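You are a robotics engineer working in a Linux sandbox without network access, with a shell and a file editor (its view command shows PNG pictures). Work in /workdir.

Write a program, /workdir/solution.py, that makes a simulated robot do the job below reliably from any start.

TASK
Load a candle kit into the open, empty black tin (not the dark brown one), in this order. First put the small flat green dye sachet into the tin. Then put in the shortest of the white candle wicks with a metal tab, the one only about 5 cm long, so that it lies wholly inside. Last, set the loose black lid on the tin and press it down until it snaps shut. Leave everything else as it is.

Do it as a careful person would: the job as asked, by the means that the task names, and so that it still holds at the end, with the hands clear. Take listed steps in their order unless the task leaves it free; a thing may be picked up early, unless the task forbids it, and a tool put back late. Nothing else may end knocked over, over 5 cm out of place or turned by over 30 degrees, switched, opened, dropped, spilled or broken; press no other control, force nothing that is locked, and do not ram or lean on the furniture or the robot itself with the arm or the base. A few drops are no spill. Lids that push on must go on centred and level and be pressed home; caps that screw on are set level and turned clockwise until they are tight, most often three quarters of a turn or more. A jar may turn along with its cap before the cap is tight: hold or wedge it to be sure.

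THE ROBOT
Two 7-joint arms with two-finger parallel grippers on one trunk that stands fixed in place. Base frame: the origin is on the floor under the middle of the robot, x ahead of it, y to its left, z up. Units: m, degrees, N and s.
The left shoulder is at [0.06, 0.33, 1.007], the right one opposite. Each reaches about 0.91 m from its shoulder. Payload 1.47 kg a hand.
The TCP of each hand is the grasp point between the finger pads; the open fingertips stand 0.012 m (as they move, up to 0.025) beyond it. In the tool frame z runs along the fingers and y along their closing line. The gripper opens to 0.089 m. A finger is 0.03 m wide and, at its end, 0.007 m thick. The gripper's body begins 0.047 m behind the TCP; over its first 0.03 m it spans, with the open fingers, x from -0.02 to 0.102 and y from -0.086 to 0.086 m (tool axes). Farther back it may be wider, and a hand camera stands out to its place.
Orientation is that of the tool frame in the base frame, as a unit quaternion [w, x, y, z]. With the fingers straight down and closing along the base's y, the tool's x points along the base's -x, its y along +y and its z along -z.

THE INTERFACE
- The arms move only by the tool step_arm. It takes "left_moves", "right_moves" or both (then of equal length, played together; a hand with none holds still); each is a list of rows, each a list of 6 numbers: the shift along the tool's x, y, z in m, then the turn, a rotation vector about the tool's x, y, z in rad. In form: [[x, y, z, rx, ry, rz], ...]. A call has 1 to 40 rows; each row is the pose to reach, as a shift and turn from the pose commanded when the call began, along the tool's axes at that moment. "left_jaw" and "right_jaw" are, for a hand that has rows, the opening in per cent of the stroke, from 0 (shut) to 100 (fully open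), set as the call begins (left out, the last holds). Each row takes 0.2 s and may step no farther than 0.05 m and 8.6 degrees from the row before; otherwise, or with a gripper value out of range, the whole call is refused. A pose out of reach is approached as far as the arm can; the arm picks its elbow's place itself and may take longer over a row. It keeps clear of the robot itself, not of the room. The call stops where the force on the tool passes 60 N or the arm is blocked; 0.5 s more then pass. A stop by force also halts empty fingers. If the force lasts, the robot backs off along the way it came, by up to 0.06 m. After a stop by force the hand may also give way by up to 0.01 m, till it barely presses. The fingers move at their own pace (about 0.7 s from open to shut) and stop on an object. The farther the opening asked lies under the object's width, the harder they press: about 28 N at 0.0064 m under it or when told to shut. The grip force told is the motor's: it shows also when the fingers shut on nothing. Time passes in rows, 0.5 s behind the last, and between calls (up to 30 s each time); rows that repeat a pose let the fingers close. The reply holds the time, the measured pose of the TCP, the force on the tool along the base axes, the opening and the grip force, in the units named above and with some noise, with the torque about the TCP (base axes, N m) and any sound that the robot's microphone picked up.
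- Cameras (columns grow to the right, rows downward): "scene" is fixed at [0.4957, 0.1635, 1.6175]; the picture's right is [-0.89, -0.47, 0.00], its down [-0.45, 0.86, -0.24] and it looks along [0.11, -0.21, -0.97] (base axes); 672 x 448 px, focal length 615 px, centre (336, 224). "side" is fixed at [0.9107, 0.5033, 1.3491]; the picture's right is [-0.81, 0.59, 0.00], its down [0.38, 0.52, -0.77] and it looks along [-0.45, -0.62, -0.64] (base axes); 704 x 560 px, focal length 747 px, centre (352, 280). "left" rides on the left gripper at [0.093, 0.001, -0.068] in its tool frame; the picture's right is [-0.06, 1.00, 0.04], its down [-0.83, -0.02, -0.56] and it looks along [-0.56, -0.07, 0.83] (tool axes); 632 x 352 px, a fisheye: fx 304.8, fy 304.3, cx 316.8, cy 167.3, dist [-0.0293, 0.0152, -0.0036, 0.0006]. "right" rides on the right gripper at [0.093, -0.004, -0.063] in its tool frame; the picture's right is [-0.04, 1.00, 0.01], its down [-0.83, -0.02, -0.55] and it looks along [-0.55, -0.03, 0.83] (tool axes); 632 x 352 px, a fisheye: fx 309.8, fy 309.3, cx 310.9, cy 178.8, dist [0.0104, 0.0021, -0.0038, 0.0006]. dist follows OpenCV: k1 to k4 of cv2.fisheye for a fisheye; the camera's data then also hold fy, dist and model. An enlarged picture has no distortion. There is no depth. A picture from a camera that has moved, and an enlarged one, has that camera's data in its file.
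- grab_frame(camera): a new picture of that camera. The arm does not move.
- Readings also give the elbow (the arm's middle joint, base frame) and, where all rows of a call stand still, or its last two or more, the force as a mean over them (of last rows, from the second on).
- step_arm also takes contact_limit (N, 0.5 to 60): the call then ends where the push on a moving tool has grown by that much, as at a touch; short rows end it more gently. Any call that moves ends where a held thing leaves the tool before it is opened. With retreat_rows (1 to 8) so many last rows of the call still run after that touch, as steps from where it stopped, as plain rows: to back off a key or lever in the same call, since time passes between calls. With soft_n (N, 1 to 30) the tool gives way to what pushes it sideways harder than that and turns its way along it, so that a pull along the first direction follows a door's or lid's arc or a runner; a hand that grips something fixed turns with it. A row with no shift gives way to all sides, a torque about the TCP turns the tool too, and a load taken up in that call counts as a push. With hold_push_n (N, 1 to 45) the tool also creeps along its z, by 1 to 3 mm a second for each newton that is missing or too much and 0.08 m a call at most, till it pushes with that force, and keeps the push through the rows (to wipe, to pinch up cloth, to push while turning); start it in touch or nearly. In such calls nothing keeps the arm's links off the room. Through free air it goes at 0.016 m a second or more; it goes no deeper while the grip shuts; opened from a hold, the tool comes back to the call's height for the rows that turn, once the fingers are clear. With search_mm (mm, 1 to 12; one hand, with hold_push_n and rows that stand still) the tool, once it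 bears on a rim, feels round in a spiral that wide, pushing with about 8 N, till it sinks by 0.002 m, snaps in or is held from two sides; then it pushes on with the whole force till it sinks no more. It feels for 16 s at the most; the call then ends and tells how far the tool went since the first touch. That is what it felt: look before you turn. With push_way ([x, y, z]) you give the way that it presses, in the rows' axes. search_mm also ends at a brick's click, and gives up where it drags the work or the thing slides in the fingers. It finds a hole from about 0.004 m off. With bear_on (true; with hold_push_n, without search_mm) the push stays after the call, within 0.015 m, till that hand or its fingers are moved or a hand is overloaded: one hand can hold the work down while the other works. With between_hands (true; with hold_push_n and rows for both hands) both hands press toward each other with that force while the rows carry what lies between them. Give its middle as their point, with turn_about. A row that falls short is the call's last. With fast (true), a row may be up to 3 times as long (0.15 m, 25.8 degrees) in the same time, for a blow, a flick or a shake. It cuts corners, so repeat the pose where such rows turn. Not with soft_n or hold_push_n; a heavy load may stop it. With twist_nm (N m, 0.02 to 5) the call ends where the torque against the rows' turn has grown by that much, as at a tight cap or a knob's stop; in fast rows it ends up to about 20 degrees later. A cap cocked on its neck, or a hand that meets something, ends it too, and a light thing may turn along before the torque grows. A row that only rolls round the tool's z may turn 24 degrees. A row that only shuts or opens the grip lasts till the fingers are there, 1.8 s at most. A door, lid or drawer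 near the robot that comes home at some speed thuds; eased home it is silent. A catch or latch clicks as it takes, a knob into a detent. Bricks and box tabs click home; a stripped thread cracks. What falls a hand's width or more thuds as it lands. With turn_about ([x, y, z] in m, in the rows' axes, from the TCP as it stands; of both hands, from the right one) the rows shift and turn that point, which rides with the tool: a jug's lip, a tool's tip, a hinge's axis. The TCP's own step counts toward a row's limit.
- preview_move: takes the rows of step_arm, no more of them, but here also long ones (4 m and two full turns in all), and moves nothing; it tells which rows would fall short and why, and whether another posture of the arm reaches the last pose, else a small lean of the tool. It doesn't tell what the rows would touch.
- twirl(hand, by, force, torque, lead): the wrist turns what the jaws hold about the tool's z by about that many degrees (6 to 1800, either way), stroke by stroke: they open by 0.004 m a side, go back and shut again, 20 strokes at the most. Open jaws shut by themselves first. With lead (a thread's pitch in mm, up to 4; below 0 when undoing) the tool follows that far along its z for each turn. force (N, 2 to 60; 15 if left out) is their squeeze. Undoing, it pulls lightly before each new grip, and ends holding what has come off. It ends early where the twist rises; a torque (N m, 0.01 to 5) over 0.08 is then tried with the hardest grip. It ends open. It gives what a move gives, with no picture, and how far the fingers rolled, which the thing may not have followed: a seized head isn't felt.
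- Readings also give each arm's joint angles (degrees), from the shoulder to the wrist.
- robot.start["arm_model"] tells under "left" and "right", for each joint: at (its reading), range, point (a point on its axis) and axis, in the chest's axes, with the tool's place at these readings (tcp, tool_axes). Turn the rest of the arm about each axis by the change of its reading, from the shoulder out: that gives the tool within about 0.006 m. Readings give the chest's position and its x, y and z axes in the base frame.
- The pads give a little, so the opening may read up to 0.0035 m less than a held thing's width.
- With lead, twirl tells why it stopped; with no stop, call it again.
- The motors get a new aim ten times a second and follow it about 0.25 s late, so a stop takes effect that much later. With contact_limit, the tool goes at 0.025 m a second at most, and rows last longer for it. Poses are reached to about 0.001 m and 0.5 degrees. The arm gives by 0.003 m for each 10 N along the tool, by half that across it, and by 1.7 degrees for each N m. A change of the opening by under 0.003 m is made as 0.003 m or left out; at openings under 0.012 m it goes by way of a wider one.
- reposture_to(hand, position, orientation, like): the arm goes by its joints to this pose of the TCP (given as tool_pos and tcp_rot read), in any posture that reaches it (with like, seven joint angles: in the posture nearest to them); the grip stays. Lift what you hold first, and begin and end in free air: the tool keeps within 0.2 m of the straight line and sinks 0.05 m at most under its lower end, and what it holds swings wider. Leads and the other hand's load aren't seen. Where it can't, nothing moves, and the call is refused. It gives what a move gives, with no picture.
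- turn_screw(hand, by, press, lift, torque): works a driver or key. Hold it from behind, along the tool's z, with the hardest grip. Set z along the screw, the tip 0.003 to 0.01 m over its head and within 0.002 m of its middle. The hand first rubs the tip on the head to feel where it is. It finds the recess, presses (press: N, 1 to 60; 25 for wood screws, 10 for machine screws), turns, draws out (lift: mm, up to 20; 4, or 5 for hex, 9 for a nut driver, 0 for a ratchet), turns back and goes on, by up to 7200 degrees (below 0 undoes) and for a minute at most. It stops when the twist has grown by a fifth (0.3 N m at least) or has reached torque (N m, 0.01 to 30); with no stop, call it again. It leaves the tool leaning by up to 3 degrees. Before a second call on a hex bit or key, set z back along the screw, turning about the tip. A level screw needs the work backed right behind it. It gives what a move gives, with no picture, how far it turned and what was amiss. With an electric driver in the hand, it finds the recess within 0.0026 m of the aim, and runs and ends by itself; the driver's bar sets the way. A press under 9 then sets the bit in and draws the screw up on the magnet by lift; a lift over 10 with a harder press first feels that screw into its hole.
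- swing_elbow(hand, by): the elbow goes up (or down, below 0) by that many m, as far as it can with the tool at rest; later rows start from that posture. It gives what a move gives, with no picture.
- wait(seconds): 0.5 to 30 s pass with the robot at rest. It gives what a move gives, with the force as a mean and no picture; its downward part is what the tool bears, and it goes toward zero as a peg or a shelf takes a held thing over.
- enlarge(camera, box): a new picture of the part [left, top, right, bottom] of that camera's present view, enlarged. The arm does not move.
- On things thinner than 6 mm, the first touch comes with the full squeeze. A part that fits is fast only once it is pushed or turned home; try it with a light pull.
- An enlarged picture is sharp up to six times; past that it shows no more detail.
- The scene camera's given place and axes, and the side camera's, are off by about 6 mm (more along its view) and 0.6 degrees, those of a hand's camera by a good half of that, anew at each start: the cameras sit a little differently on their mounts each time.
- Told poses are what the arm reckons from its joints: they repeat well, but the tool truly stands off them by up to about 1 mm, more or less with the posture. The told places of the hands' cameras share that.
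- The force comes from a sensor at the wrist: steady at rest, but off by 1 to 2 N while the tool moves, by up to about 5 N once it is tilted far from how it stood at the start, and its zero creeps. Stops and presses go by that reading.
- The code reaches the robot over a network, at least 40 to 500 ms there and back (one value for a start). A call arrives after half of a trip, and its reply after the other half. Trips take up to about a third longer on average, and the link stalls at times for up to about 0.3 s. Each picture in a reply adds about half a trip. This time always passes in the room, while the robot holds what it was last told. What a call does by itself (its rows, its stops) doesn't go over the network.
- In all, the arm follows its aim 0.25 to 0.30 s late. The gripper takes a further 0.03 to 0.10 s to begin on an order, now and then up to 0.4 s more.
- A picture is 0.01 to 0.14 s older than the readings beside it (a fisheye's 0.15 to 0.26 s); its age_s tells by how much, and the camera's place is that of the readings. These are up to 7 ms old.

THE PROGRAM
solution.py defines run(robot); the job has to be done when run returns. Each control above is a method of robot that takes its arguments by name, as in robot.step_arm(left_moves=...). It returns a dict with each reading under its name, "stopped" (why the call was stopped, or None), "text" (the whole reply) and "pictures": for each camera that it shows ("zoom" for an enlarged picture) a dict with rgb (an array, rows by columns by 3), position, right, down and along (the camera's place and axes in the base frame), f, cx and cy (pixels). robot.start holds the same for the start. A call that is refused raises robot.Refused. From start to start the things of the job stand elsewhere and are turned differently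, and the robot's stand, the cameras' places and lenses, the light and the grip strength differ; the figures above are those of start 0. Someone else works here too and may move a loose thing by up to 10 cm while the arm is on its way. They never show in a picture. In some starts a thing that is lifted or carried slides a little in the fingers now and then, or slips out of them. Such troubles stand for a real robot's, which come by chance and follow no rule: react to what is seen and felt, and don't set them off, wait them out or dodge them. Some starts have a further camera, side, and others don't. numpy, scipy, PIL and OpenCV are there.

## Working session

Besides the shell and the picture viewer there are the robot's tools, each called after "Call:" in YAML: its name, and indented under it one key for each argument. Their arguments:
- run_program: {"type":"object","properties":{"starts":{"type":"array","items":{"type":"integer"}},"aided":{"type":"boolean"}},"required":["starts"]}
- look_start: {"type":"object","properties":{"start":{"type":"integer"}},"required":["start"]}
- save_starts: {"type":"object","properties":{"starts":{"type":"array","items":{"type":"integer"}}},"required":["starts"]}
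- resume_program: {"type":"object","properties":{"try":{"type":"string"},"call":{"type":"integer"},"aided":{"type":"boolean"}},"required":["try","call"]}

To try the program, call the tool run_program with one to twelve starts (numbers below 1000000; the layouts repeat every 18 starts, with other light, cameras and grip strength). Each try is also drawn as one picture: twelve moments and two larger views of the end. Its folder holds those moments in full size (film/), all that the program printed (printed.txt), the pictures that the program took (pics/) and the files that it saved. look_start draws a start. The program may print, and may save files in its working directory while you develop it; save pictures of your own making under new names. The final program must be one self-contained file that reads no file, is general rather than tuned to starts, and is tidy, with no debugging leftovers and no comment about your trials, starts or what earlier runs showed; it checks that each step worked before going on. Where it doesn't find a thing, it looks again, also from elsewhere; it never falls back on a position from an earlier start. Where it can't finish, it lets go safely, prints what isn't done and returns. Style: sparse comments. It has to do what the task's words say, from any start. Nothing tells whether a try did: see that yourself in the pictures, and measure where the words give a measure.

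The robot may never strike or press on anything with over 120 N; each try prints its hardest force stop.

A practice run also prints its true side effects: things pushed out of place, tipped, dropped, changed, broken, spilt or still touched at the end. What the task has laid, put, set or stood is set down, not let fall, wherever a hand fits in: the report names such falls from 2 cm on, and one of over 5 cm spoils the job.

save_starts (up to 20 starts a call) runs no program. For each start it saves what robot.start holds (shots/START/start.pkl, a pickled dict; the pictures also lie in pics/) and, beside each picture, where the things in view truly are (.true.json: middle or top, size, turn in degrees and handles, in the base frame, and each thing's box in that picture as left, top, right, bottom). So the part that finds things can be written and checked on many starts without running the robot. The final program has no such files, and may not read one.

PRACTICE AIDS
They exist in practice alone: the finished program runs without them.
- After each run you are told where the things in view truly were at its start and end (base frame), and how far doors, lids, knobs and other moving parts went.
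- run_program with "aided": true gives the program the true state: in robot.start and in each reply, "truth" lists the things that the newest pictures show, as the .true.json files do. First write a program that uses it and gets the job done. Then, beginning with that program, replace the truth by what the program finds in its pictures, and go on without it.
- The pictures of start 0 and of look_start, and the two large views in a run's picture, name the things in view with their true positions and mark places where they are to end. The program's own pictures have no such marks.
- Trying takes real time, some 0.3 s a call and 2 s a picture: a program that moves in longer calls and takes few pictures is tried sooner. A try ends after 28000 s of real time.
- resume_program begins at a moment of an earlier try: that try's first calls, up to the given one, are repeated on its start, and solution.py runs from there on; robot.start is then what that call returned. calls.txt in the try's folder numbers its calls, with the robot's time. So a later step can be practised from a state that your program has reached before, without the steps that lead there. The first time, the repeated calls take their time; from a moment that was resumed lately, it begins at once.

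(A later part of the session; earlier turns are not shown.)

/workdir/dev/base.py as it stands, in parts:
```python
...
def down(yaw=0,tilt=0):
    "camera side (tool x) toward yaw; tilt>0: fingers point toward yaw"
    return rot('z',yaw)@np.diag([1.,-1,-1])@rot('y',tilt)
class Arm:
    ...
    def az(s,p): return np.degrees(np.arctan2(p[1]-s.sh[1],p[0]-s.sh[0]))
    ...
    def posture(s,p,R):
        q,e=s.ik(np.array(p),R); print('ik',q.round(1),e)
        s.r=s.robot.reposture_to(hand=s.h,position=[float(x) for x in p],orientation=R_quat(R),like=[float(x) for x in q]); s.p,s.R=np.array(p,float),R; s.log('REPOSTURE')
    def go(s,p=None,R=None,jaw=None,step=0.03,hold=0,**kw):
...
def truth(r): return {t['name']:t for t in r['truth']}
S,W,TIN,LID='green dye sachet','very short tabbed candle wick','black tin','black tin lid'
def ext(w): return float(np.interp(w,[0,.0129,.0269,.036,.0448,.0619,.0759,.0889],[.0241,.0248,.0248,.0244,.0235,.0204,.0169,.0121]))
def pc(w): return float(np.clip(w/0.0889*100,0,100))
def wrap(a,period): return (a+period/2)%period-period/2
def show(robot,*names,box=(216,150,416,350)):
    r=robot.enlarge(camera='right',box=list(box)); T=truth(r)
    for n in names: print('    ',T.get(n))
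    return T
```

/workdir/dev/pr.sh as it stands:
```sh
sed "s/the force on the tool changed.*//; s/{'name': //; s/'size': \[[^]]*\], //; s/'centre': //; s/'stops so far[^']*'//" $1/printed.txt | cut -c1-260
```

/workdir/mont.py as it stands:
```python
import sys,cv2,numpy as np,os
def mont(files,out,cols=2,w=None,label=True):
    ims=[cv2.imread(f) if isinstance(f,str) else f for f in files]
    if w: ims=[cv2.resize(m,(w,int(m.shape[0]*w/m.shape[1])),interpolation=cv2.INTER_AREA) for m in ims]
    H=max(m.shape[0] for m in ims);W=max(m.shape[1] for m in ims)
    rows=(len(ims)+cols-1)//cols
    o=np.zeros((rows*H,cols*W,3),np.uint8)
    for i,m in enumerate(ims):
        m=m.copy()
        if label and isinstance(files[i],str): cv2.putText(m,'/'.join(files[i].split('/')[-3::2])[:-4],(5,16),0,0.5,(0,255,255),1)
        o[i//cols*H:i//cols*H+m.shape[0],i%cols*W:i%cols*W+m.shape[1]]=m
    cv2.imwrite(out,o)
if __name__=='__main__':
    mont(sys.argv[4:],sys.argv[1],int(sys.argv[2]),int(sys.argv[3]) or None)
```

```bash
cd /workdir; R=$(ls -d runs/* | tail -1); bash dev/pr.sh $R; P=$R/pics; python3 mont.py /tmp/a.png 3 520 $(ls $P/*.png | grep -v 000_ | sed -n '1,3p;5,6p;8p')
```

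```text
GO [0.42 0.33 1.  ] None {} t 2.3 p [0.4194, 0.3299, 0.9995] F [0.0, -0.1, -0.1] T [0.01, 0.0, 0.0] w 0.0889 0.2 []
ik [27.6 42.5 -0.  68.4 -0.  69.1 81.6] 4.599320924114636e-11
REPOSTURE t 7.8 p [0.6453, -0.0241, 0.8911] F [-0.1, 0.4, 0.2] T [-0.07, -0.02, 0.0] w 0.0889 0.1 []
===== 0 0.002
GO [ 0.645 -0.024  0.723] 40.49493813273341 {} t 10.2 p [0.6448, -0.0248, 0.7231] F [-0.12, 0.52, -0.2] T [-0.05, -0.08, 0.0] w 0.036 0.0 []
GO [ 0.645 -0.024  0.706] None {'contact_limit': 2} t 13.0 p [0.645, -0.0238, 0.7152] F [-0.4, 0.1, 0.5] T [-0.01, -0.05, 0.0] w 0.036 0.1 ["stopped in row 10 (right hand): 
GO [ 0.645  -0.024   0.7152] None {} t 14.4 p [0.645, -0.0238, 0.7153] F [-0.35, 0.09, 0.28] T [-0.01, -0.05, 0.0] w 0.036 0.1 []
GO [ 0.645  -0.024   0.7152] 29.24634420697413 {} t 16.9 p [0.6457, -0.0234, 0.718] F [-0.54, 0.02, 2.79] T [-0.03, 0.05, 0.0] w 0.0259 0.2 []
     'green dye sachet', [0.645, -0.024, 0.692], 'yaw': -54.0, 'tilt': 0, 'foot_top_z': [0.691, 0.693]}
GO [ 0.645  -0.024   0.7272] None {} t 19.4 p [0.6448, -0.0237, 0.7271] F [-0.21, 0.22, -0.01] T [-0.03, -0.03, -0.01] w 0.0259 0.1 []
     'green dye sachet', [0.644, -0.024, 0.692], 'yaw': -54.0, 'tilt': 0, 'foot_top_z': [0.691, 0.693]}
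GO [ 0.645  -0.024   0.7182] None {'contact_limit': 3} t 21.6 p [0.6447, -0.0241, 0.7178] F [-0.1, -0.1, 0.1] T [0.0, -0.01, 0.0] w 0.0259 0.1 []
GO [ 0.6447 -0.0241  0.7178] 40.49493813273341 {} t 23.2 p [0.6447, -0.0241, 0.7178] F [-0.04, 0.01, 0.09] T [-0.01, 0.0, 0.01] w 0.036 0.0 []
     'green dye sachet', [0.644, -0.024, 0.692], 'yaw': -54.0, 'tilt': 0, 'foot_top_z': [0.691, 0.693]}
===== 0.001 0.002
GO [ 0.644 -0.024  0.723] 40.49493813273341 {} t 25.1 p [0.6447, -0.024, 0.7232] F [-0.09, 0.35, -0.07] T [-0.09, 0.01, -0.01] w 0.036 0.1 []
GO [ 0.644 -0.024  0.706] None {'contact_limit': 2} t 28.1 p [0.645, -0.0241, 0.7153] F [-0.5, -0.1, 0.2] T [-0.01, -0.04, 0.01] w 0.036 0.0 ["stopped in row 11 (right hand): 
GO [ 0.644  -0.024   0.7143] None {} t 29.5 p [0.6433, -0.0239, 0.7153] F [0.66, -0.55, 1.9] T [-0.03, 0.01, 0.01] w 0.036 0.0 []
GO [ 0.644  -0.024   0.7143] 29.24634420697413 {} t 32.1 p [0.6445, -0.0229, 0.7175] F [-0.19, 0.39, 5.59] T [-0.05, -0.09, -0.01] w 0.0255 0.5 []
     'green dye sachet', [0.65, -0.02, 0.692], 'yaw': -54.0, 'tilt': 0, 'foot_top_z': [0.691, 0.693]}
GO [ 0.644  -0.024   0.7273] None {} t 34.8 p [0.643, -0.0246, 0.7269] F [-0.07, 0.36, 0.13] T [-0.03, -0.01, 0.0] w 0.0255 0.1 []
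     'green dye sachet', [0.647, -0.021, 0.692], 'yaw': -54.0, 'tilt': 0, 'foot_top_z': [0.691, 0.693]}
GO [ 0.644  -0.024   0.7183] None {'contact_limit': 3} t 37.0 p [0.6429, -0.0244, 0.7188] F [0.5, 0.3, 0.5] T [-0.04, 0.08, 0.03] w 0.0255 0.0 []
GO [ 0.6429 -0.0244  0.7188] 40.49493813273341 {} t 38.6 p [0.6433, -0.0244, 0.718] F [0.14, 0.32, 0.35] T [-0.07, 0.01, 0.01] w 0.0357 0.0 []
     'green dye sachet', [0.648, -0.021, 0.692], 'yaw': -54.0, 'tilt': 0, 'foot_top_z': [0.691, 0.693]}
===== 0.002 0.002
GO [ 0.648 -0.021  0.723] 40.49493813273341 {} t 40.4 p [0.6483, -0.0212, 0.7224] F [-0.23, 0.07, 0.13] T [-0.02, -0.04, 0.0] w 0.0357 0.1 []
GO [ 0.648 -0.021  0.706] None {'contact_limit': 2} t 43.1 p [0.6484, -0.0212, 0.7154] F [-0.6, 0.2, 0.6] T [-0.04, -0.07, 0.01] w 0.0357 0.2 ["stopped in row 10 (right hand): 
GO [ 0.648  -0.021   0.7134] None {} t 44.5 p [0.6487, -0.0208, 0.7153] F [-0.81, -0.89, 2.97] T [-0.08, -0.04, 0.02] w 0.0357 0.3 []
GO [ 0.648  -0.021   0.7134] 29.24634420697413 {} t 46.5 p [0.649, -0.0192, 0.7176] F [-0.72, -0.16, 5.79] T [-0.11, 0.03, 0.0] w 0.0269 0.1 []
     'green dye sachet', [0.647, -0.02, 0.692], 'yaw': -54.0, 'tilt': 0, 'foot_top_z': [0.691, 0.693]}
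GO [ 0.648  -0.021   0.7274] None {} t 49.1 p [0.6481, -0.0205, 0.727] F [-0.21, 0.28, 0.05] T [-0.03, -0.08, 0.0] w 0.0262 0.0 []
     'green dye sachet', [0.645, -0.022, 0.692], 'yaw': -54.0, 'tilt': 0, 'foot_top_z': [0.691, 0.693]}
GO [ 0.648  -0.021   0.7184] None {'contact_limit': 3} t 51.4 p [0.6483, -0.0204, 0.7181] F [-0.3, 0.2, 0.3] T [-0.02, -0.05, 0.01] w 0.0262 0.1 []
GO [ 0.6483 -0.0204  0.7181] 40.49493813273341 {} t 53.0 p [0.6483, -0.0205, 0.7182] F [-0.27, 0.13, 0.26] T [-0.03, -0.03, 0.01] w 0.0364 0.1 []
     'green dye sachet', [0.645, -0.022, 0.692], 'yaw': -54.0, 'tilt': 0, 'foot_top_z': [0.691, 0.693]}
===== 0.002 0.006
GO [ 0.645 -0.022  0.723] 40.49493813273341 {} t 54.8 p [0.6447, -0.022, 0.7237] F [-0.24, 0.42, 0.27] T [-0.11, -0.05, 0.0] w 0.0364 0.2 []
GO [ 0.645 -0.022  0.706] None {'contact_limit': 2} t 57.7 p [0.6448, -0.0219, 0.7153] F [-0.2, 0.2, 0.5] T [-0.05, -0.01, 0.01] w 0.0364 0.6 ["stopped in row 11 (right hand): 
GO [ 0.645  -0.022   0.7133] None {} t 59.1 p [0.6449, -0.0218, 0.7153] F [-1.23, -0.25, 3.25] T [-0.1, 0.05, 0.01] w 0.0367 0.7 []
GO [ 0.645  -0.022   0.7133] 24.746906636670413 {} t 61.2 p [0.6464, -0.0212, 0.7179] F [-0.98, -0.21, 6.41] T [-0.09, 0.07, 0.01] w 0.0217 0.6 []
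     'green dye sachet', [0.646, -0.021, 0.692], 'yaw': -54.0, 'tilt': 0, 'foot_top_z': [0.691, 0.693]}
GO [ 0.645  -0.022   0.7273] None {} t 63.8 p [0.645, -0.0221, 0.7273] F [-0.32, 0.58, 0.24] T [-0.1, -0.03, 0.0] w 0.0217 0.0 []
     'green dye sachet', [0.644, -0.022, 0.692], 'yaw': -54.0, 'tilt': 0, 'foot_top_z': [0.691, 0.693]}
GO [ 0.645  -0.022   0.7183] None {'contact_limit': 3} t 66.0 p [0.6447, -0.0222, 0.7182] F [-0.3, 0.6, 0.2] T [-0.1, -0.04, 0.01] w 0.0217 0.0 []
GO [ 0.6447 -0.0222  0.7182] 40.49493813273341 {} t 67.6 p [0.6446, -0.0222, 0.7182] F [-0.31, 0.64, 0.16] T [-0.1, -0.05, 0.01] w 0.0357 0.1 []
     'green dye sachet', [0.644, -0.022, 0.692], 'yaw': -54.0, 'tilt': 0, 'foot_top_z': [0.691, 0.693]}
===== -0.001 0.003
GO [ 0.644 -0.022  0.723] 40.49493813273341 {} t 69.4 p [0.6447, -0.0221, 0.7233] F [-0.42, 0.33, 0.13] T [-0.1, -0.04, 0.0] w 0.0357 0.1 []
GO [ 0.644 -0.022  0.706] None {'contact_limit': 2} t 72.5 p [0.6447, -0.022, 0.7155] F [-0.4, 0.4, 0.8] T [-0.09, -0.01, 0.01] w 0.0357 0.4 ["stopped in row 11 (right hand): 
GO [ 0.644  -0.022   0.7165] None {} t 73.9 p [0.6432, -0.0215, 0.7163] F [-0.19, 0.48, 0.16] T [-0.07, -0.01, 0.0] w 0.0357 0.0 []
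GO [ 0.644  -0.022   0.7165] 28.1214848143982 {} t 75.9 p [0.6437, -0.0213, 0.7177] F [0.04, 0.35, 2.01] T [-0.05, 0.02, 0.01] w 0.0248 0.0 []
     'green dye sachet', [0.644, -0.022, 0.692], 'yaw': -54.0, 'tilt': 1, 'foot_top_z': [0.691, 0.693]}
GO [ 0.644  -0.022   0.7275] None {} t 78.3 p [0.6434, -0.0215, 0.7268] F [0.03, 0.53, 0.13] T [-0.11, -0.01, -0.01] w 0.0248 0.0 []
     'green dye sachet', [0.643, -0.023, 0.692], 'yaw': -54.0, 'tilt': 0, 'foot_top_z': [0.691, 0.693]}
GO [ 0.644  -0.022   0.7185] None {'contact_limit': 3} t 80.4 p [0.6431, -0.0215, 0.7186] F [-0.4, 0.7, 0.4] T [-0.11, -0.05, 0.01] w 0.0248 0.1 []
GO [ 0.6431 -0.0215  0.7186] 40.49493813273341 {} t 82.0 p [0.6431, -0.0215, 0.7188] F [-0.43, 0.64, 0.37] T [-0.11, -0.06, 0.01] w 0.0357 0.1 []
     'green dye sachet', [0.643, -0.023, 0.692], 'yaw': -54.0, 'tilt': 0, 'foot_top_z': [0.691, 0.693]}
```

View /tmp/a.png

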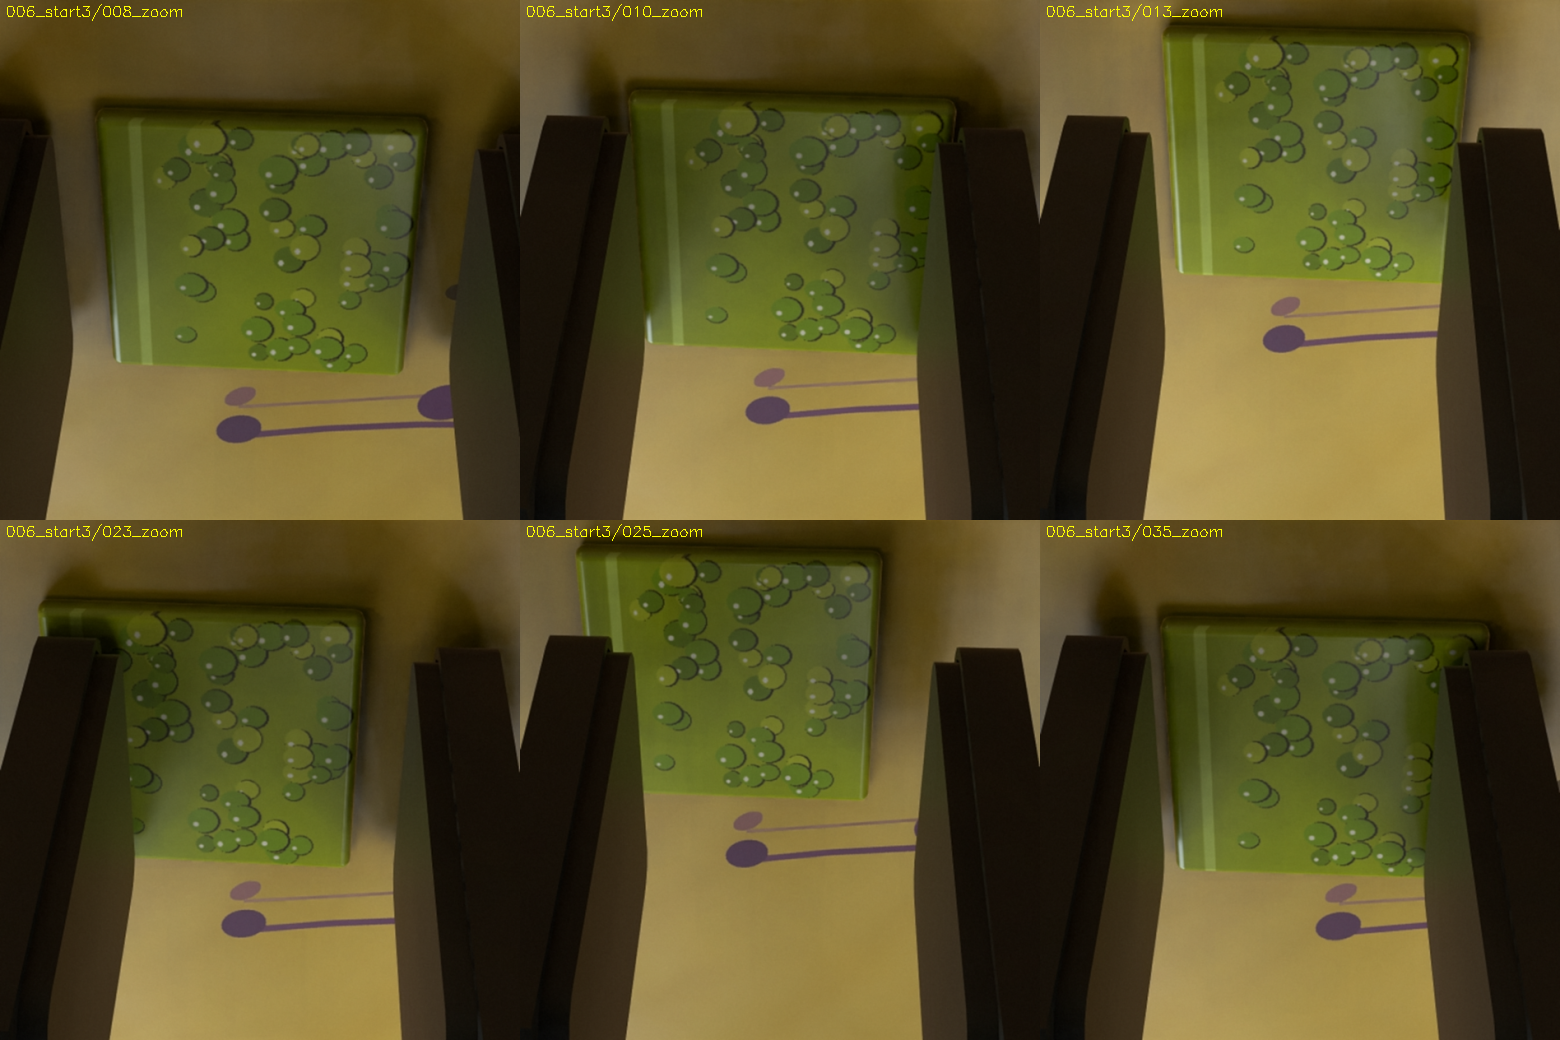

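```bash
cd /workdir; cat dev/base.py > solution.py; cat >> solution.py <<'E'
def run(robot):
    T=truth(robot.start); z0,zt=T[TIN]['foot_top_z']
    a=Arm(robot,'right'); b=Arm(robot,'left')
    b.go([0.42,0.33,1.0])
    c=np.array(T[S]['centre'])
    yaw=a.az(c)+wrap(T[S]['yaw']-a.az(c),180)
    a.posture([c[0],c[1],z0+0.2],down(yaw))
    log=a.log; a.log=lambda t:None
    for pre,sq,tilt,ax in ((0,.0005,0,1),(0.002,.001,0,1),(0.008,.003,0,1),(0.014,.006,0,1),(0.008,0.03,0,1),(0.001,0.002,0,0),(0.001,0.002,15,0),(0.001,0.002,35,0),(0.006,0.002,35,0)):
        c=np.array(T[S]['centre']); w=T[S]['size'][ax]
        yaw=a.az(c)+wrap(T[S]['yaw']+90*(1-ax)-a.az(c),180)
        print('=====',pre,sq,tilt,ax)
        R=down(yaw,tilt)
        off=R@np.array([-0.014*(tilt>0),0,ext(w)]); c=c-off
        a.go([c[0],c[1],c[2]+0.008],R,jaw=pc(w+0.006),hold=2)
        a.go([c[0],c[1],c[2]-0.008],step=0.001,contact_limit=2); log('touch')
        zc=a.p[2]
        a.go([c[0],c[1],zc-pre],hold=2,step=0.003); log('pre')
        a.go(jaw=pc(w-sq),hold=4); log('shut')
        show(robot,S,box=(280,190,385,295))
        a.go([c[0],c[1],zc+0.012],step=0.003,hold=2); log('lift')
        show(robot,S,box=(280,190,385,295))
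        a.go([c[0],c[1],zc+0.003],step=0.002,contact_limit=3)
        a.go(jaw=pc(w+0.008),hold=2)
        a.go(a.p+[0,0,0.01])
        T=truth(robot.grab_frame(camera='right'))
    print(' '*3000)
E
```

```text
(no output)
```

Call:
run_program:
  starts: [3]
  aided: true

```text
start 3: the program ran to its end; ended at 167 s after 101 calls; force stops 0; side effects: none; picture: runs/007_start3/film.png
truly, at the start (base frame, m): green dye sachet middle [0.645, -0.024, 0.692], turned -54.0 degrees; black tin middle [0.565, -0.063, 0.708], turned 107.0 degrees; very short tabbed candle wick middle [0.559, 0.025, 0.694], turned 28.0 degrees; scale unit key middle [0.595, 0.299, 0.712], slid to -0.0 (shut 0.0, open 0.001); scale tare key middle [0.595, 0.318, 0.712], slid to -0.0 (shut 0.0, open 0.001); white paper serviette middle [0.674, 0.207, 0.693], its own corners [[0.606, 0.229, 0.691], [0.613, 0.236, 0.692], [0.73, 0.249, 0.692], [0.721, 0.254, 0.692]], 53% lying open; scale power key middle [0.596, 0.337, 0.712], slid to -0.0 (shut 0.0, open 0.001); dark blue rag middle [0.663, -0.182, 0.697], its own corners [[0.574, -0.135, 0.693], [0.616, -0.115, 0.694], [0.752, -0.177, 0.693], [0.725, -0.136, 0.693]], 55% lying open; white kitchen scale middle [0.669, 0.35, 0.707], turned -91.0 degrees; wick sticker middle [0.769, 0.192, 0.691], turned -136.0 degrees; wooden craft stick middle [0.815, 0.08, 0.745], turned -130.0 degrees; wooden craft stick middle [0.828, 0.155, 0.749], turned -141.0 degrees; wooden craft stick middle [0.837, 0.127, 0.747], turned 145.0 degrees; black tin lid middle [0.746, -0.065, 0.696], turned -123.0 degrees; purple wax bowl middle [0.84, 0.109, 0.719], turned -18.0 degrees; wooden craft stick middle [0.861, 0.08, 0.748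], turned -134.0 degrees
truly, at the end (base frame, m): green dye sachet middle [0.644, -0.027, 0.692], turned -54.0 degrees; black tin middle [0.565, -0.063, 0.708], turned 107.0 degrees; very short tabbed candle wick middle [0.559, 0.025, 0.694], turned 28.0 degrees; black tin lid middle [0.746, -0.065, 0.696], turned -123.0 degrees; dark blue rag middle [0.663, -0.182, 0.697], its own corners [[0.574, -0.135, 0.693], [0.616, -0.115, 0.694], [0.752, -0.177, 0.693], [0.725, -0.136, 0.693]], 55% lying open; thermometer power key middle [0.829, -0.012, 0.704], slid to -0.0 (shut 0.0, open 0.001); probe thermometer middle [0.834, -0.062, 0.697], turned 121.0 degrees; thermometer unit key middle [0.832, -0.046, 0.704], slid to -0.0 (shut 0.0, open 0.001); wax crumb middle [0.711, 0.152, 0.692], turned 93.0 degrees; wooden craft stick middle [0.815, 0.08, 0.745], turned -130.0 degrees; probe sheath middle [0.838, -0.119, 0.697], turned 96.0 degrees; copper tin lid middle [0.872, -0.074, 0.698], turned -87.0 degrees; white paper serviette middle [0.674, 0.207, 0.693], its own corners [[0.606, 0.229, 0.691], [0.613, 0.236, 0.692], [0.73, 0.249, 0.692], [0.721, 0.254, 0.692]], 53% lying open; purple wax bowl middle [0.84, 0.109, 0.719], turned -18.0 degrees; wooden craft stick middle [0.861, 0.08, 0.748], turned -134.0 degrees; waxy gold tin middle [0.821, -0.195, 0.71], turned -92.0 degrees
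truly, parts that move: scale unit key slides from 0 (shut) to 1 (open) mm: -0 at the start, -0 to -0 on the way, -0 at the end; scale tare key slides from 0 (shut) to 1 (open) mm: -0 at the start, -0 to -0 on the way, -0 at the end; scale power key slides from 0 (shut) to 1 (open) mm: -0 at the start, -0 to -0 on the way, -0 at the end; thermometer power key slides from 0 (shut) to 1 (open) mm: -0 at the start, -0 to -0 on the way, -0 at the end; thermometer unit key slides from 0 (shut) to 1 (open) mm: -0 at the start, -0 to -0 on the way, -0 at the end
```

```bash
cd /workdir; R=$(ls -d runs/* | tail -1); bash dev/pr.sh $R; P=$R/pics; python3 mont.py /tmp/a.png 6 260 $(ls $P/*zoom.png)
```

```text
GO [0.42 0.33 1.  ] None {} t 2.3 p [0.4196, 0.3299, 0.9996] F [0.2, -0.1, -0.2] T [0.01, 0.05, 0.01] w 0.0889 0.2 []
ik [27.6 42.5 -0.  68.4 -0.  69.1 81.6] 4.599320924114636e-11
REPOSTURE t 7.8 p [0.6456, -0.0243, 0.8915] F [-0.2, 0.0, 0.3] T [-0.01, -0.04, 0.01] w 0.0889 0.1 []
===== 0 0.0005 0 1
touch t 13.4 p [0.6451, -0.0236, 0.7156] F [-0.1, 0.3, 0.5] T [-0.06, -0.02, 0.01] w 0.0339 0.1 ["stopped in row 12 (right hand): 
pre t 14.8 p [0.6451, -0.0235, 0.7156] F [-0.21, 0.25, 0.1] T [-0.05, -0.03, 0.01] w 0.0339 0.0 []
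shut t 16.9 p [0.6454, -0.0246, 0.717] F [-0.34, 0.11, 2.09] T [-0.01, -0.02, 0.01] w 0.0273 0.3 []
     'green dye sachet', [0.645, -0.024, 0.693], 'yaw': -54.0, 'tilt': 1, 'foot_top_z': [0.691, 0.694]}
lift t 19.4 p [0.6448, -0.025, 0.7278] F [-0.21, 0.21, -0.11] T [-0.02, -0.03, -0.01] w 0.0269 0.0 []
     'green dye sachet', [0.644, -0.025, 0.692], 'yaw': -54.0, 'tilt': 0, 'foot_top_z': [0.691, 0.693]}
===== 0.002 0.001 0 1
touch t 29.4 p [0.644, -0.0248, 0.7155] F [-0.2, 0.1, 0.5] T [-0.03, -0.02, 0.0] w 0.0329 0.1 ["stopped in row 13 (right hand): 
pre t 30.8 p [0.6443, -0.0245, 0.7154] F [-1.49, -0.54, 3.29] T [-0.04, -0.02, 0.01] w 0.0329 0.0 []
shut t 32.8 p [0.6449, -0.0245, 0.7175] F [-0.64, -0.04, 5.37] T [-0.11, 0.07, 0.01] w 0.0276 0.0 []
     'green dye sachet', [0.644, -0.025, 0.692], 'yaw': -54.0, 'tilt': 0, 'foot_top_z': [0.691, 0.693]}
lift t 35.4 p [0.6437, -0.0251, 0.727] F [-0.21, 0.24, -0.01] T [-0.06, -0.05, 0.0] w 0.0273 0.2 []
     'green dye sachet', [0.643, -0.026, 0.692], 'yaw': -54.0, 'tilt': 0, 'foot_top_z': [0.691, 0.693]}
===== 0.008 0.003 0 1
touch t 45.5 p [0.6437, -0.0258, 0.7153] F [-0.4, 0.4, 0.8] T [-0.08, -0.03, 0.01] w 0.0336 0.0 ["stopped in row 13 (right hand): 
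pre t 47.3 p [0.6442, -0.0254, 0.7152] F [-4.43, -2.0, 11.56] T [-0.22, 0.23, 0.0] w 0.0343 3.4 []
shut t 49.1 p [0.6464, -0.0239, 0.7179] F [-2.45, -1.24, 12.2] T [-0.05, -0.06, 0.0] w 0.0248 0.0 ['stopped in row 1 (right hand): the held thing left the tool; the commanded pose is now the measured one']
     'green dye sachet', [0.649, -0.021, 0.692], 'yaw': -54.0, 'tilt': 0, 'foot_top_z': [0.691, 0.693]}
lift t 51.5 p [0.6429, -0.0253, 0.7266] F [-0.18, 0.1, -0.04] T [-0.05, -0.04, 0.01] w 0.0248 0.1 []
     'green dye sachet', [0.649, -0.022, 0.692], 'yaw': -54.0, 'tilt': 0, 'foot_top_z': [0.691, 0.693]}
===== 0.014 0.006 0 1
touch t 61.6 p [0.6482, -0.021, 0.7156] F [0.1, 0.5, 0.8] T [-0.1, -0.01, 0.02] w 0.0329 0.0 ["stopped in row 12 (right hand): 
pre t 64.4 p [0.6534, -0.0187, 0.7144] F [-4.74, -1.42, 17.63] T [-0.07, -0.04, 0.01] w 0.0364 3.3 []
shut t 66.4 p [0.6544, -0.0182, 0.7179] F [-2.53, -0.27, 19.35] T [-0.22, 0.23, 0.0] w 0.0213 2.6 []
     'green dye sachet', [0.656, -0.017, 0.692], 'yaw': -54.0, 'tilt': 0, 'foot_top_z': [0.691, 0.693]}
lift t 68.9 p [0.6495, -0.0208, 0.7242] F [-0.3, 0.4, 0.2] T [-0.06, -0.05, 0.0] w 0.0231 0.1 ['stopped in row 8 (right hand): the held thing left the tool; the commanded pose is now the measured one']
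     'green dye sachet', [0.651, -0.02, 0.692], 'yaw': -54.0, 'tilt': 0, 'foot_top_z': [0.691, 0.693]}
===== 0.008 0.03 0 1
touch t 78.6 p [0.6513, -0.0198, 0.7155] F [0.2, 0.7, 0.7] T [-0.13, 0.01, 0.0] w 0.0333 0.0 ["stopped in row 13 (right hand): 
pre t 80.4 p [0.6518, -0.0194, 0.7154] F [-4.72, -1.96, 12.02] T [-0.25, 0.19, 0.01] w 0.0339 2.5 []
shut t 87.0 p [0.6527, -0.0198, 0.7177] F [-5.67, -2.67, 14.52] T [-0.14, 0.13, 0.02] w 0.0053 13.0 []
     'green dye sachet', [0.648, -0.022, 0.696], 'yaw': -54.0, 'tilt': 60, 'foot_top_z': [0.691, 0.701]}
lift t 90.0 p [0.6509, -0.0207, 0.7269] F [-0.26, 0.29, -0.14] T [-0.08, -0.03, 0.01] w 0.0035 12.1 []
     'green dye sachet', [0.65, -0.021, 0.701], 'yaw': -54.0, 'tilt': 75, 'foot_top_z': [0.692, 0.711]}
===== 0.001 0.002 0 0
touch t 102.2 p [0.6452, -0.023, 0.7151] F [-1.0, 0.0, 2.3] T [-0.07, -0.04, 0.02] w 0.0371 0.1 ["stopped in row 13 (right hand): 
pre t 103.5 p [0.6445, -0.024, 0.715] F [-0.71, 1.01, 2.22] T [-0.07, -0.02, 0.01] w 0.0381 0.1 []
shut t 105.5 p [0.6464, -0.0253, 0.7174] F [-0.59, 0.22, 5.78] T [-0.17, -0.08, 0.01] w 0.0301 1.3 []
     'green dye sachet', [0.647, -0.026, 0.693], 'yaw': -54.0, 'tilt': 1, 'foot_top_z': [0.691, 0.695]}
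lift t 108.1 p [0.6445, -0.0253, 0.7269] F [-0.56, 0.47, 0.17] T [-0.08, -0.06, 0.0] w 0.0301 0.0 []
     'green dye sachet', [0.645, -0.027, 0.692], 'yaw': -54.0, 'tilt': 0, 'foot_top_z': [0.691, 0.693]}
===== 0.001 0.002 15 0
touch t 118.1 p [0.6509, -0.0226, 0.7185] F [-0.6, 0.3, 0.3] T [-0.06, -0.1, 0.0] w 0.0367 0.1 ["stopped in row 11 (right hand): 
pre t 119.5 p [0.651, -0.0224, 0.7184] F [-0.99, 0.27, 2.0] T [-0.12, -0.1, -0.01] w 0.0367 0.1 []
shut t 121.8 p [0.6519, -0.0237, 0.7188] F [0.01, -0.46, 3.35] T [-0.18, -0.09, 0.0] w 0.0304 0.4 []
     'green dye sachet', [0.646, -0.028, 0.694], 'yaw': -54.0, 'tilt': 0, 'foot_top_z': [0.691, 0.697]}
lift t 124.5 p [0.6507, -0.0228, 0.7305] F [-0.18, 0.22, 0.23] T [-0.07, -0.02, 0.01] w 0.0301 0.4 []
     'green dye sachet', [0.645, -0.027, 0.706], 'yaw': -54.0, 'tilt': 0, 'foot_top_z': [0.703, 0.709]}
===== 0.001 0.002 35 0
touch t 134.8 p [0.6417, -0.0285, 0.7195] F [-0.3, 0.6, 0.7] T [-0.12, -0.06, 0.0] w 0.0367 0.0 ["stopped in row 12 (right hand): 
pre t 136.2 p [0.6418, -0.0285, 0.7195] F [-0.51, 0.06, 2.33] T [-0.07, -0.03, 0.01] w 0.0367 0.1 []
shut t 138.2 p [0.6415, -0.0281, 0.7198] F [-0.7, 0.25, 3.39] T [-0.08, 0.01, 0.03] w 0.0304 1.6 []
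     'green dye sachet', [0.644, -0.026, 0.694], 'yaw': -54.0, 'tilt': 0, 'foot_top_z': [0.691, 0.697]}
lift t 140.8 p [0.6423, -0.0282, 0.7307] F [-0.26, 0.26, -0.09] T [-0.07, -0.06, 0.02] w 0.0301 0.5 []
     'green dye sachet', [0.645, -0.026, 0.705], 'yaw': -54.0, 'tilt': 0, 'foot_top_z': [0.702, 0.708]}
===== 0.006 0.002 35 0
touch t 150.5 p [0.6428, -0.0274, 0.7195] F [-0.5, 0.3, 0.3] T [-0.07, -0.1, 0.01] w 0.0371 0.0 ["stopped in row 12 (right hand): 
pre t 152.3 p [0.643, -0.0275, 0.7194] F [-5.22, -1.58, 9.47] T [-0.11, 0.04, 0.01] w 0.0374 0.8 []
shut t 158.9 p [0.6442, -0.0278, 0.7198] F [-2.21, -1.56, 8.42] T [-0.13, -0.06, 0.02] w 0.0304 0.0 []
     'green dye sachet', [0.646, -0.027, 0.695], 'yaw': -54.0, 'tilt': 0, 'foot_top_z': [0.691, 0.698]}
lift t 161.9 p [0.6426, -0.0281, 0.7318] F [-0.49, 0.3, -0.05] T [-0.08, -0.1, -0.01] w 0.0304 0.3 []
     'green dye sachet', [0.644, -0.027, 0.706], 'yaw': -54.0, 'tilt': 0, 'foot_top_z': [0.703, 0.709]}
                                                                                                                                                                                                                                                                    
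```

View /tmp/a.png

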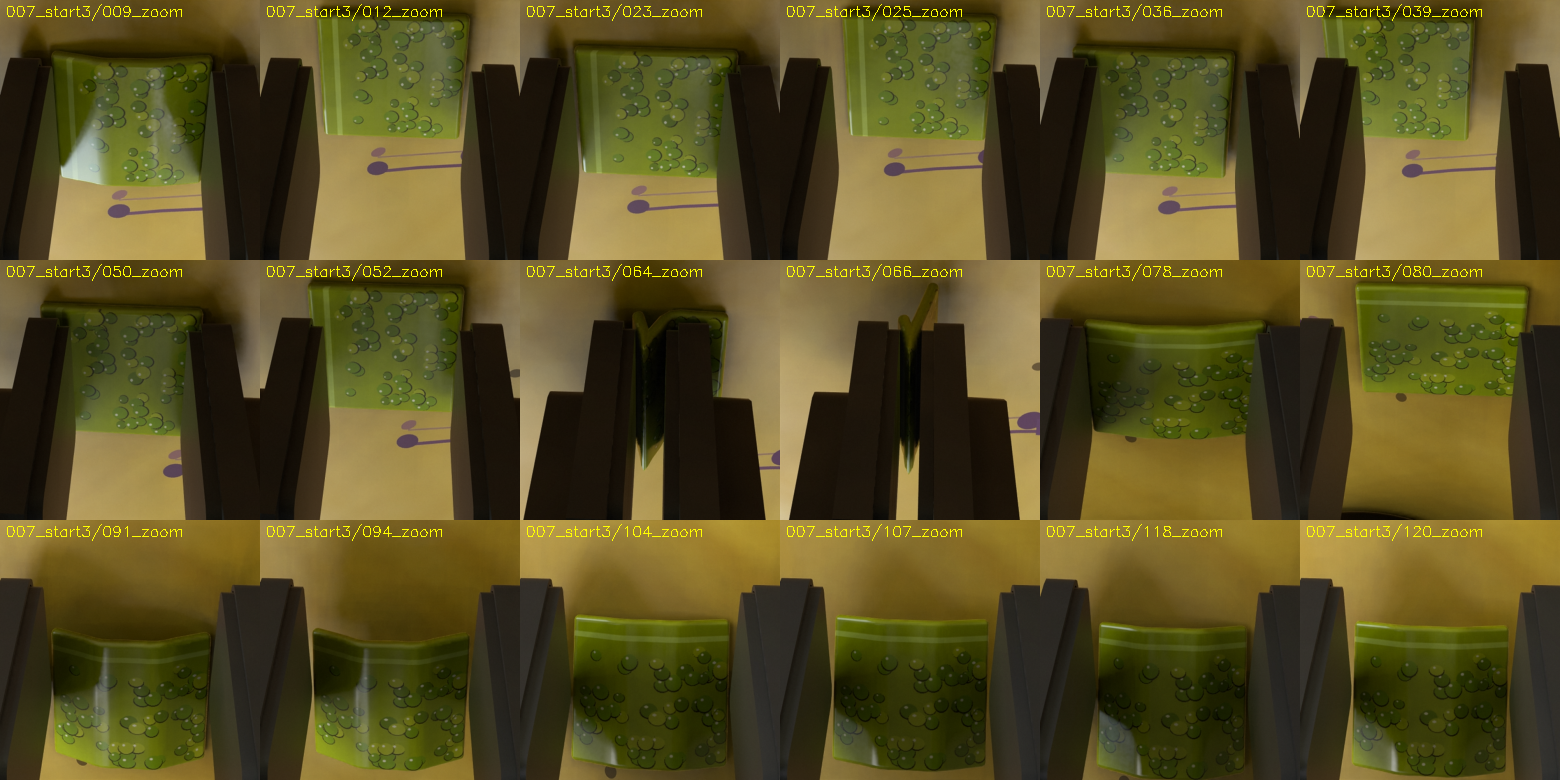

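```bash
cd /workdir; cat dev/base.py > solution.py; cat >> solution.py <<'E'
def run(robot):
    T=truth(robot.start); z0,zt=T[TIN]['foot_top_z']; tin=np.array(T[TIN]['centre'])
    a=Arm(robot,'right'); b=Arm(robot,'left')
    b.go([0.42,0.33,1.0])
    c=np.array(T[S]['centre'])
    yaw=a.az(c)+wrap(T[S]['yaw']-a.az(c),180)
    a.posture([c[0],c[1],z0+0.2],down(yaw))
    log=a.log; a.log=lambda t:None
    B=(265,180,400,315)
    tests=((0.018,20,1,20),(0.018,20,1,0),(0.018,20,0,0),(0.010,20,1,0),(0.018,10,1,0),(0.018,30,1,0),(0.024,25,1,None))
    for to,tilt,ax,t2 in tests:
        c=np.array(T[S]['centre']); w=T[S]['size'][ax]; c[2]=z0
        yaw=a.az(c)+wrap(T[S]['yaw']+90*(1-ax)-a.az(c),180)
        print('=====',to,tilt,ax,t2)
        R=down(yaw,tilt)
        K=np.array([-0.015,0,ext(w)]); g=c-R@K
        a.go(g+[0,0,0.006],R,jaw=pc(w+0.006),hold=2)
        a.go(g-[0,0,0.008],step=0.001,contact_limit=2); log('touch')
        zc=a.p[2]
        a.go([g[0],g[1],zc-0.001],hold=1,step=0.003)
        a.go(jaw=pc(w-0.003),hold=4); log('shut')
        a.go([g[0],g[1],zc+0.015],step=0.003,hold=2); log('lift')
        a.go(jaw=pc(to),hold=4); log('shut')
        show(robot,S,box=B)
        if t2 is None: break
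        R=down(yaw,t2); g=c-R@K
        a.go(g+[0,0,0.02],R)
        a.go(g-[0,0,0.003],step=0.002,contact_limit=4); log('down'); print(a.p[2]-g[2])
        show(robot,S,box=B)
        a.go(jaw=pc(0.023),hold=3)
        a.go(g-[0,0,0.003],step=0.002,contact_limit=4); log('down'); print(a.p[2]-g[2])
        a.go(a.p+[0,0,0.015],step=0.003)
        show(robot,S,box=B)
        a.go(jaw=pc(w+0.008),hold=2)
        T=truth(robot.grab_frame(camera='right'))
    a.go(g+[0,0,0.045]); g=np.array([tin[0],tin[1],z0])-R@K
    a.go(g+[0,0,0.045],hold=2)
    a.go(g+[0,0,0.030],step=0.002,contact_limit=3); log('in')
    show(robot,S,TIN,box=B)
    a.go(jaw=pc(w+0.002),hold=3); log('rel')
    a.go(g+[0,0,0.06],step=0.005)
    show(robot,S,TIN)
    a.go(g+[0,0,0.16])
    print(' '*3000)
E
```

```text
(no output)
```

Call:
run_program:
  starts: [3]
  aided: true

```text
start 3: the program ran to its end; ended at 191 s after 113 calls; force stops 0; side effects: none; picture: runs/008_start3/film.png
truly, at the start (base frame, m): green dye sachet middle [0.645, -0.024, 0.692], turned -54.0 degrees; black tin middle [0.565, -0.063, 0.708], turned 107.0 degrees; very short tabbed candle wick middle [0.559, 0.025, 0.694], turned 28.0 degrees; scale unit key middle [0.595, 0.299, 0.712], slid to -0.0 (shut 0.0, open 0.001); scale tare key middle [0.595, 0.318, 0.712], slid to -0.0 (shut 0.0, open 0.001); white paper serviette middle [0.674, 0.207, 0.693], its own corners [[0.606, 0.229, 0.691], [0.613, 0.236, 0.692], [0.73, 0.249, 0.692], [0.721, 0.254, 0.692]], 53% lying open; scale power key middle [0.596, 0.337, 0.712], slid to -0.0 (shut 0.0, open 0.001); dark blue rag middle [0.663, -0.182, 0.697], its own corners [[0.574, -0.135, 0.693], [0.616, -0.115, 0.694], [0.752, -0.177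, 0.693], [0.725, -0.136, 0.693]], 55% lying open; white kitchen scale middle [0.669, 0.35, 0.707], turned -91.0 degrees; wick sticker middle [0.769, 0.192, 0.691], turned -136.0 degrees; wooden craft stick middle [0.815, 0.08, 0.745], turned -130.0 degrees; wooden craft stick middle [0.828, 0.155, 0.749], turned -141.0 degrees; wooden craft stick middle [0.837, 0.127, 0.747], turned 145.0 degrees; black tin lid middle [0.746, -0.065, 0.696], turned -123.0 degrees; purple wax bowl middle [0.84, 0.109, 0.719], turned -18.0 degrees; wooden craft stick middle [0.861, 0.08, 0.748], turned -134.0 degrees
truly, at the end (base frame, m): green dye sachet middle [0.567, -0.065, 0.696], turned -52.0 degrees; black tin middle [0.565, -0.063, 0.708], turned 107.0 degrees; very short tabbed candle wick middle [0.559, 0.025, 0.694], turned 28.0 degrees; dark blue rag middle [0.663, -0.182, 0.697], its own corners [[0.574, -0.135, 0.693], [0.616, -0.115, 0.694], [0.752, -0.177, 0.693], [0.725, -0.136, 0.693]], 55% lying open; black tin lid middle [0.746, -0.065, 0.696], turned -123.0 degrees; wooden craft stick middle [0.815, 0.08, 0.745], turned -130.0 degrees; thermometer unit key middle [0.832, -0.046, 0.704], slid to -0.0 (shut 0.0, open 0.001); thermometer power key middle [0.829, -0.012, 0.704], slid to -0.0 (shut 0.0, open 0.001); probe thermometer middle [0.834, -0.062, 0.697], turned 121.0 degrees; probe sheath middle [0.838, -0.119, 0.697], turned 96.0 degrees; waxy gold tin middle [0.821, -0.195, 0.71], turned -92.0 degrees; scale tare key middle [0.595, 0.318, 0.712], slid to -0.0 (shut 0.0, open 0.001); scale power key middle [0.596, 0.337, 0.712], slid to -0.0 (shut 0.0, open 0.001); scale unit key middle [0.595, 0.299, 0.712], slid to -0.0 (shut 0.0, open 0.001); white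 paper serviette middle [0.674, 0.207, 0.693], its own corners [[0.606, 0.229, 0.691], [0.613, 0.236, 0.692], [0.73, 0.249, 0.692], [0.721, 0.254, 0.692]], 53% lying open; wooden craft stick middle [0.861, 0.08, 0.748], turned -134.0 degrees
truly, parts that move: scale unit key slides from 0 (shut) to 1 (open) mm: -0 at the start, -0 to -0 on the way, -0 at the end; scale tare key slides from 0 (shut) to 1 (open) mm: -0 at the start, -0 to -0 on the way, -0 at the end; scale power key slides from 0 (shut) to 1 (open) mm: -0 at the start, -0 to -0 on the way, -0 at the end; thermometer power key slides from 0 (shut) to 1 (open) mm: -0 at the start, -0 to -0 on the way, -0 at the end; thermometer unit key slides from 0 (shut) to 1 (open) mm: -0 at the start, -0 to -0 on the way, -0 at the end; lighter button slides from 0 (shut) to 4 (open) mm: -0 at the start, -0 to -0 on the way, -0 at the end
```

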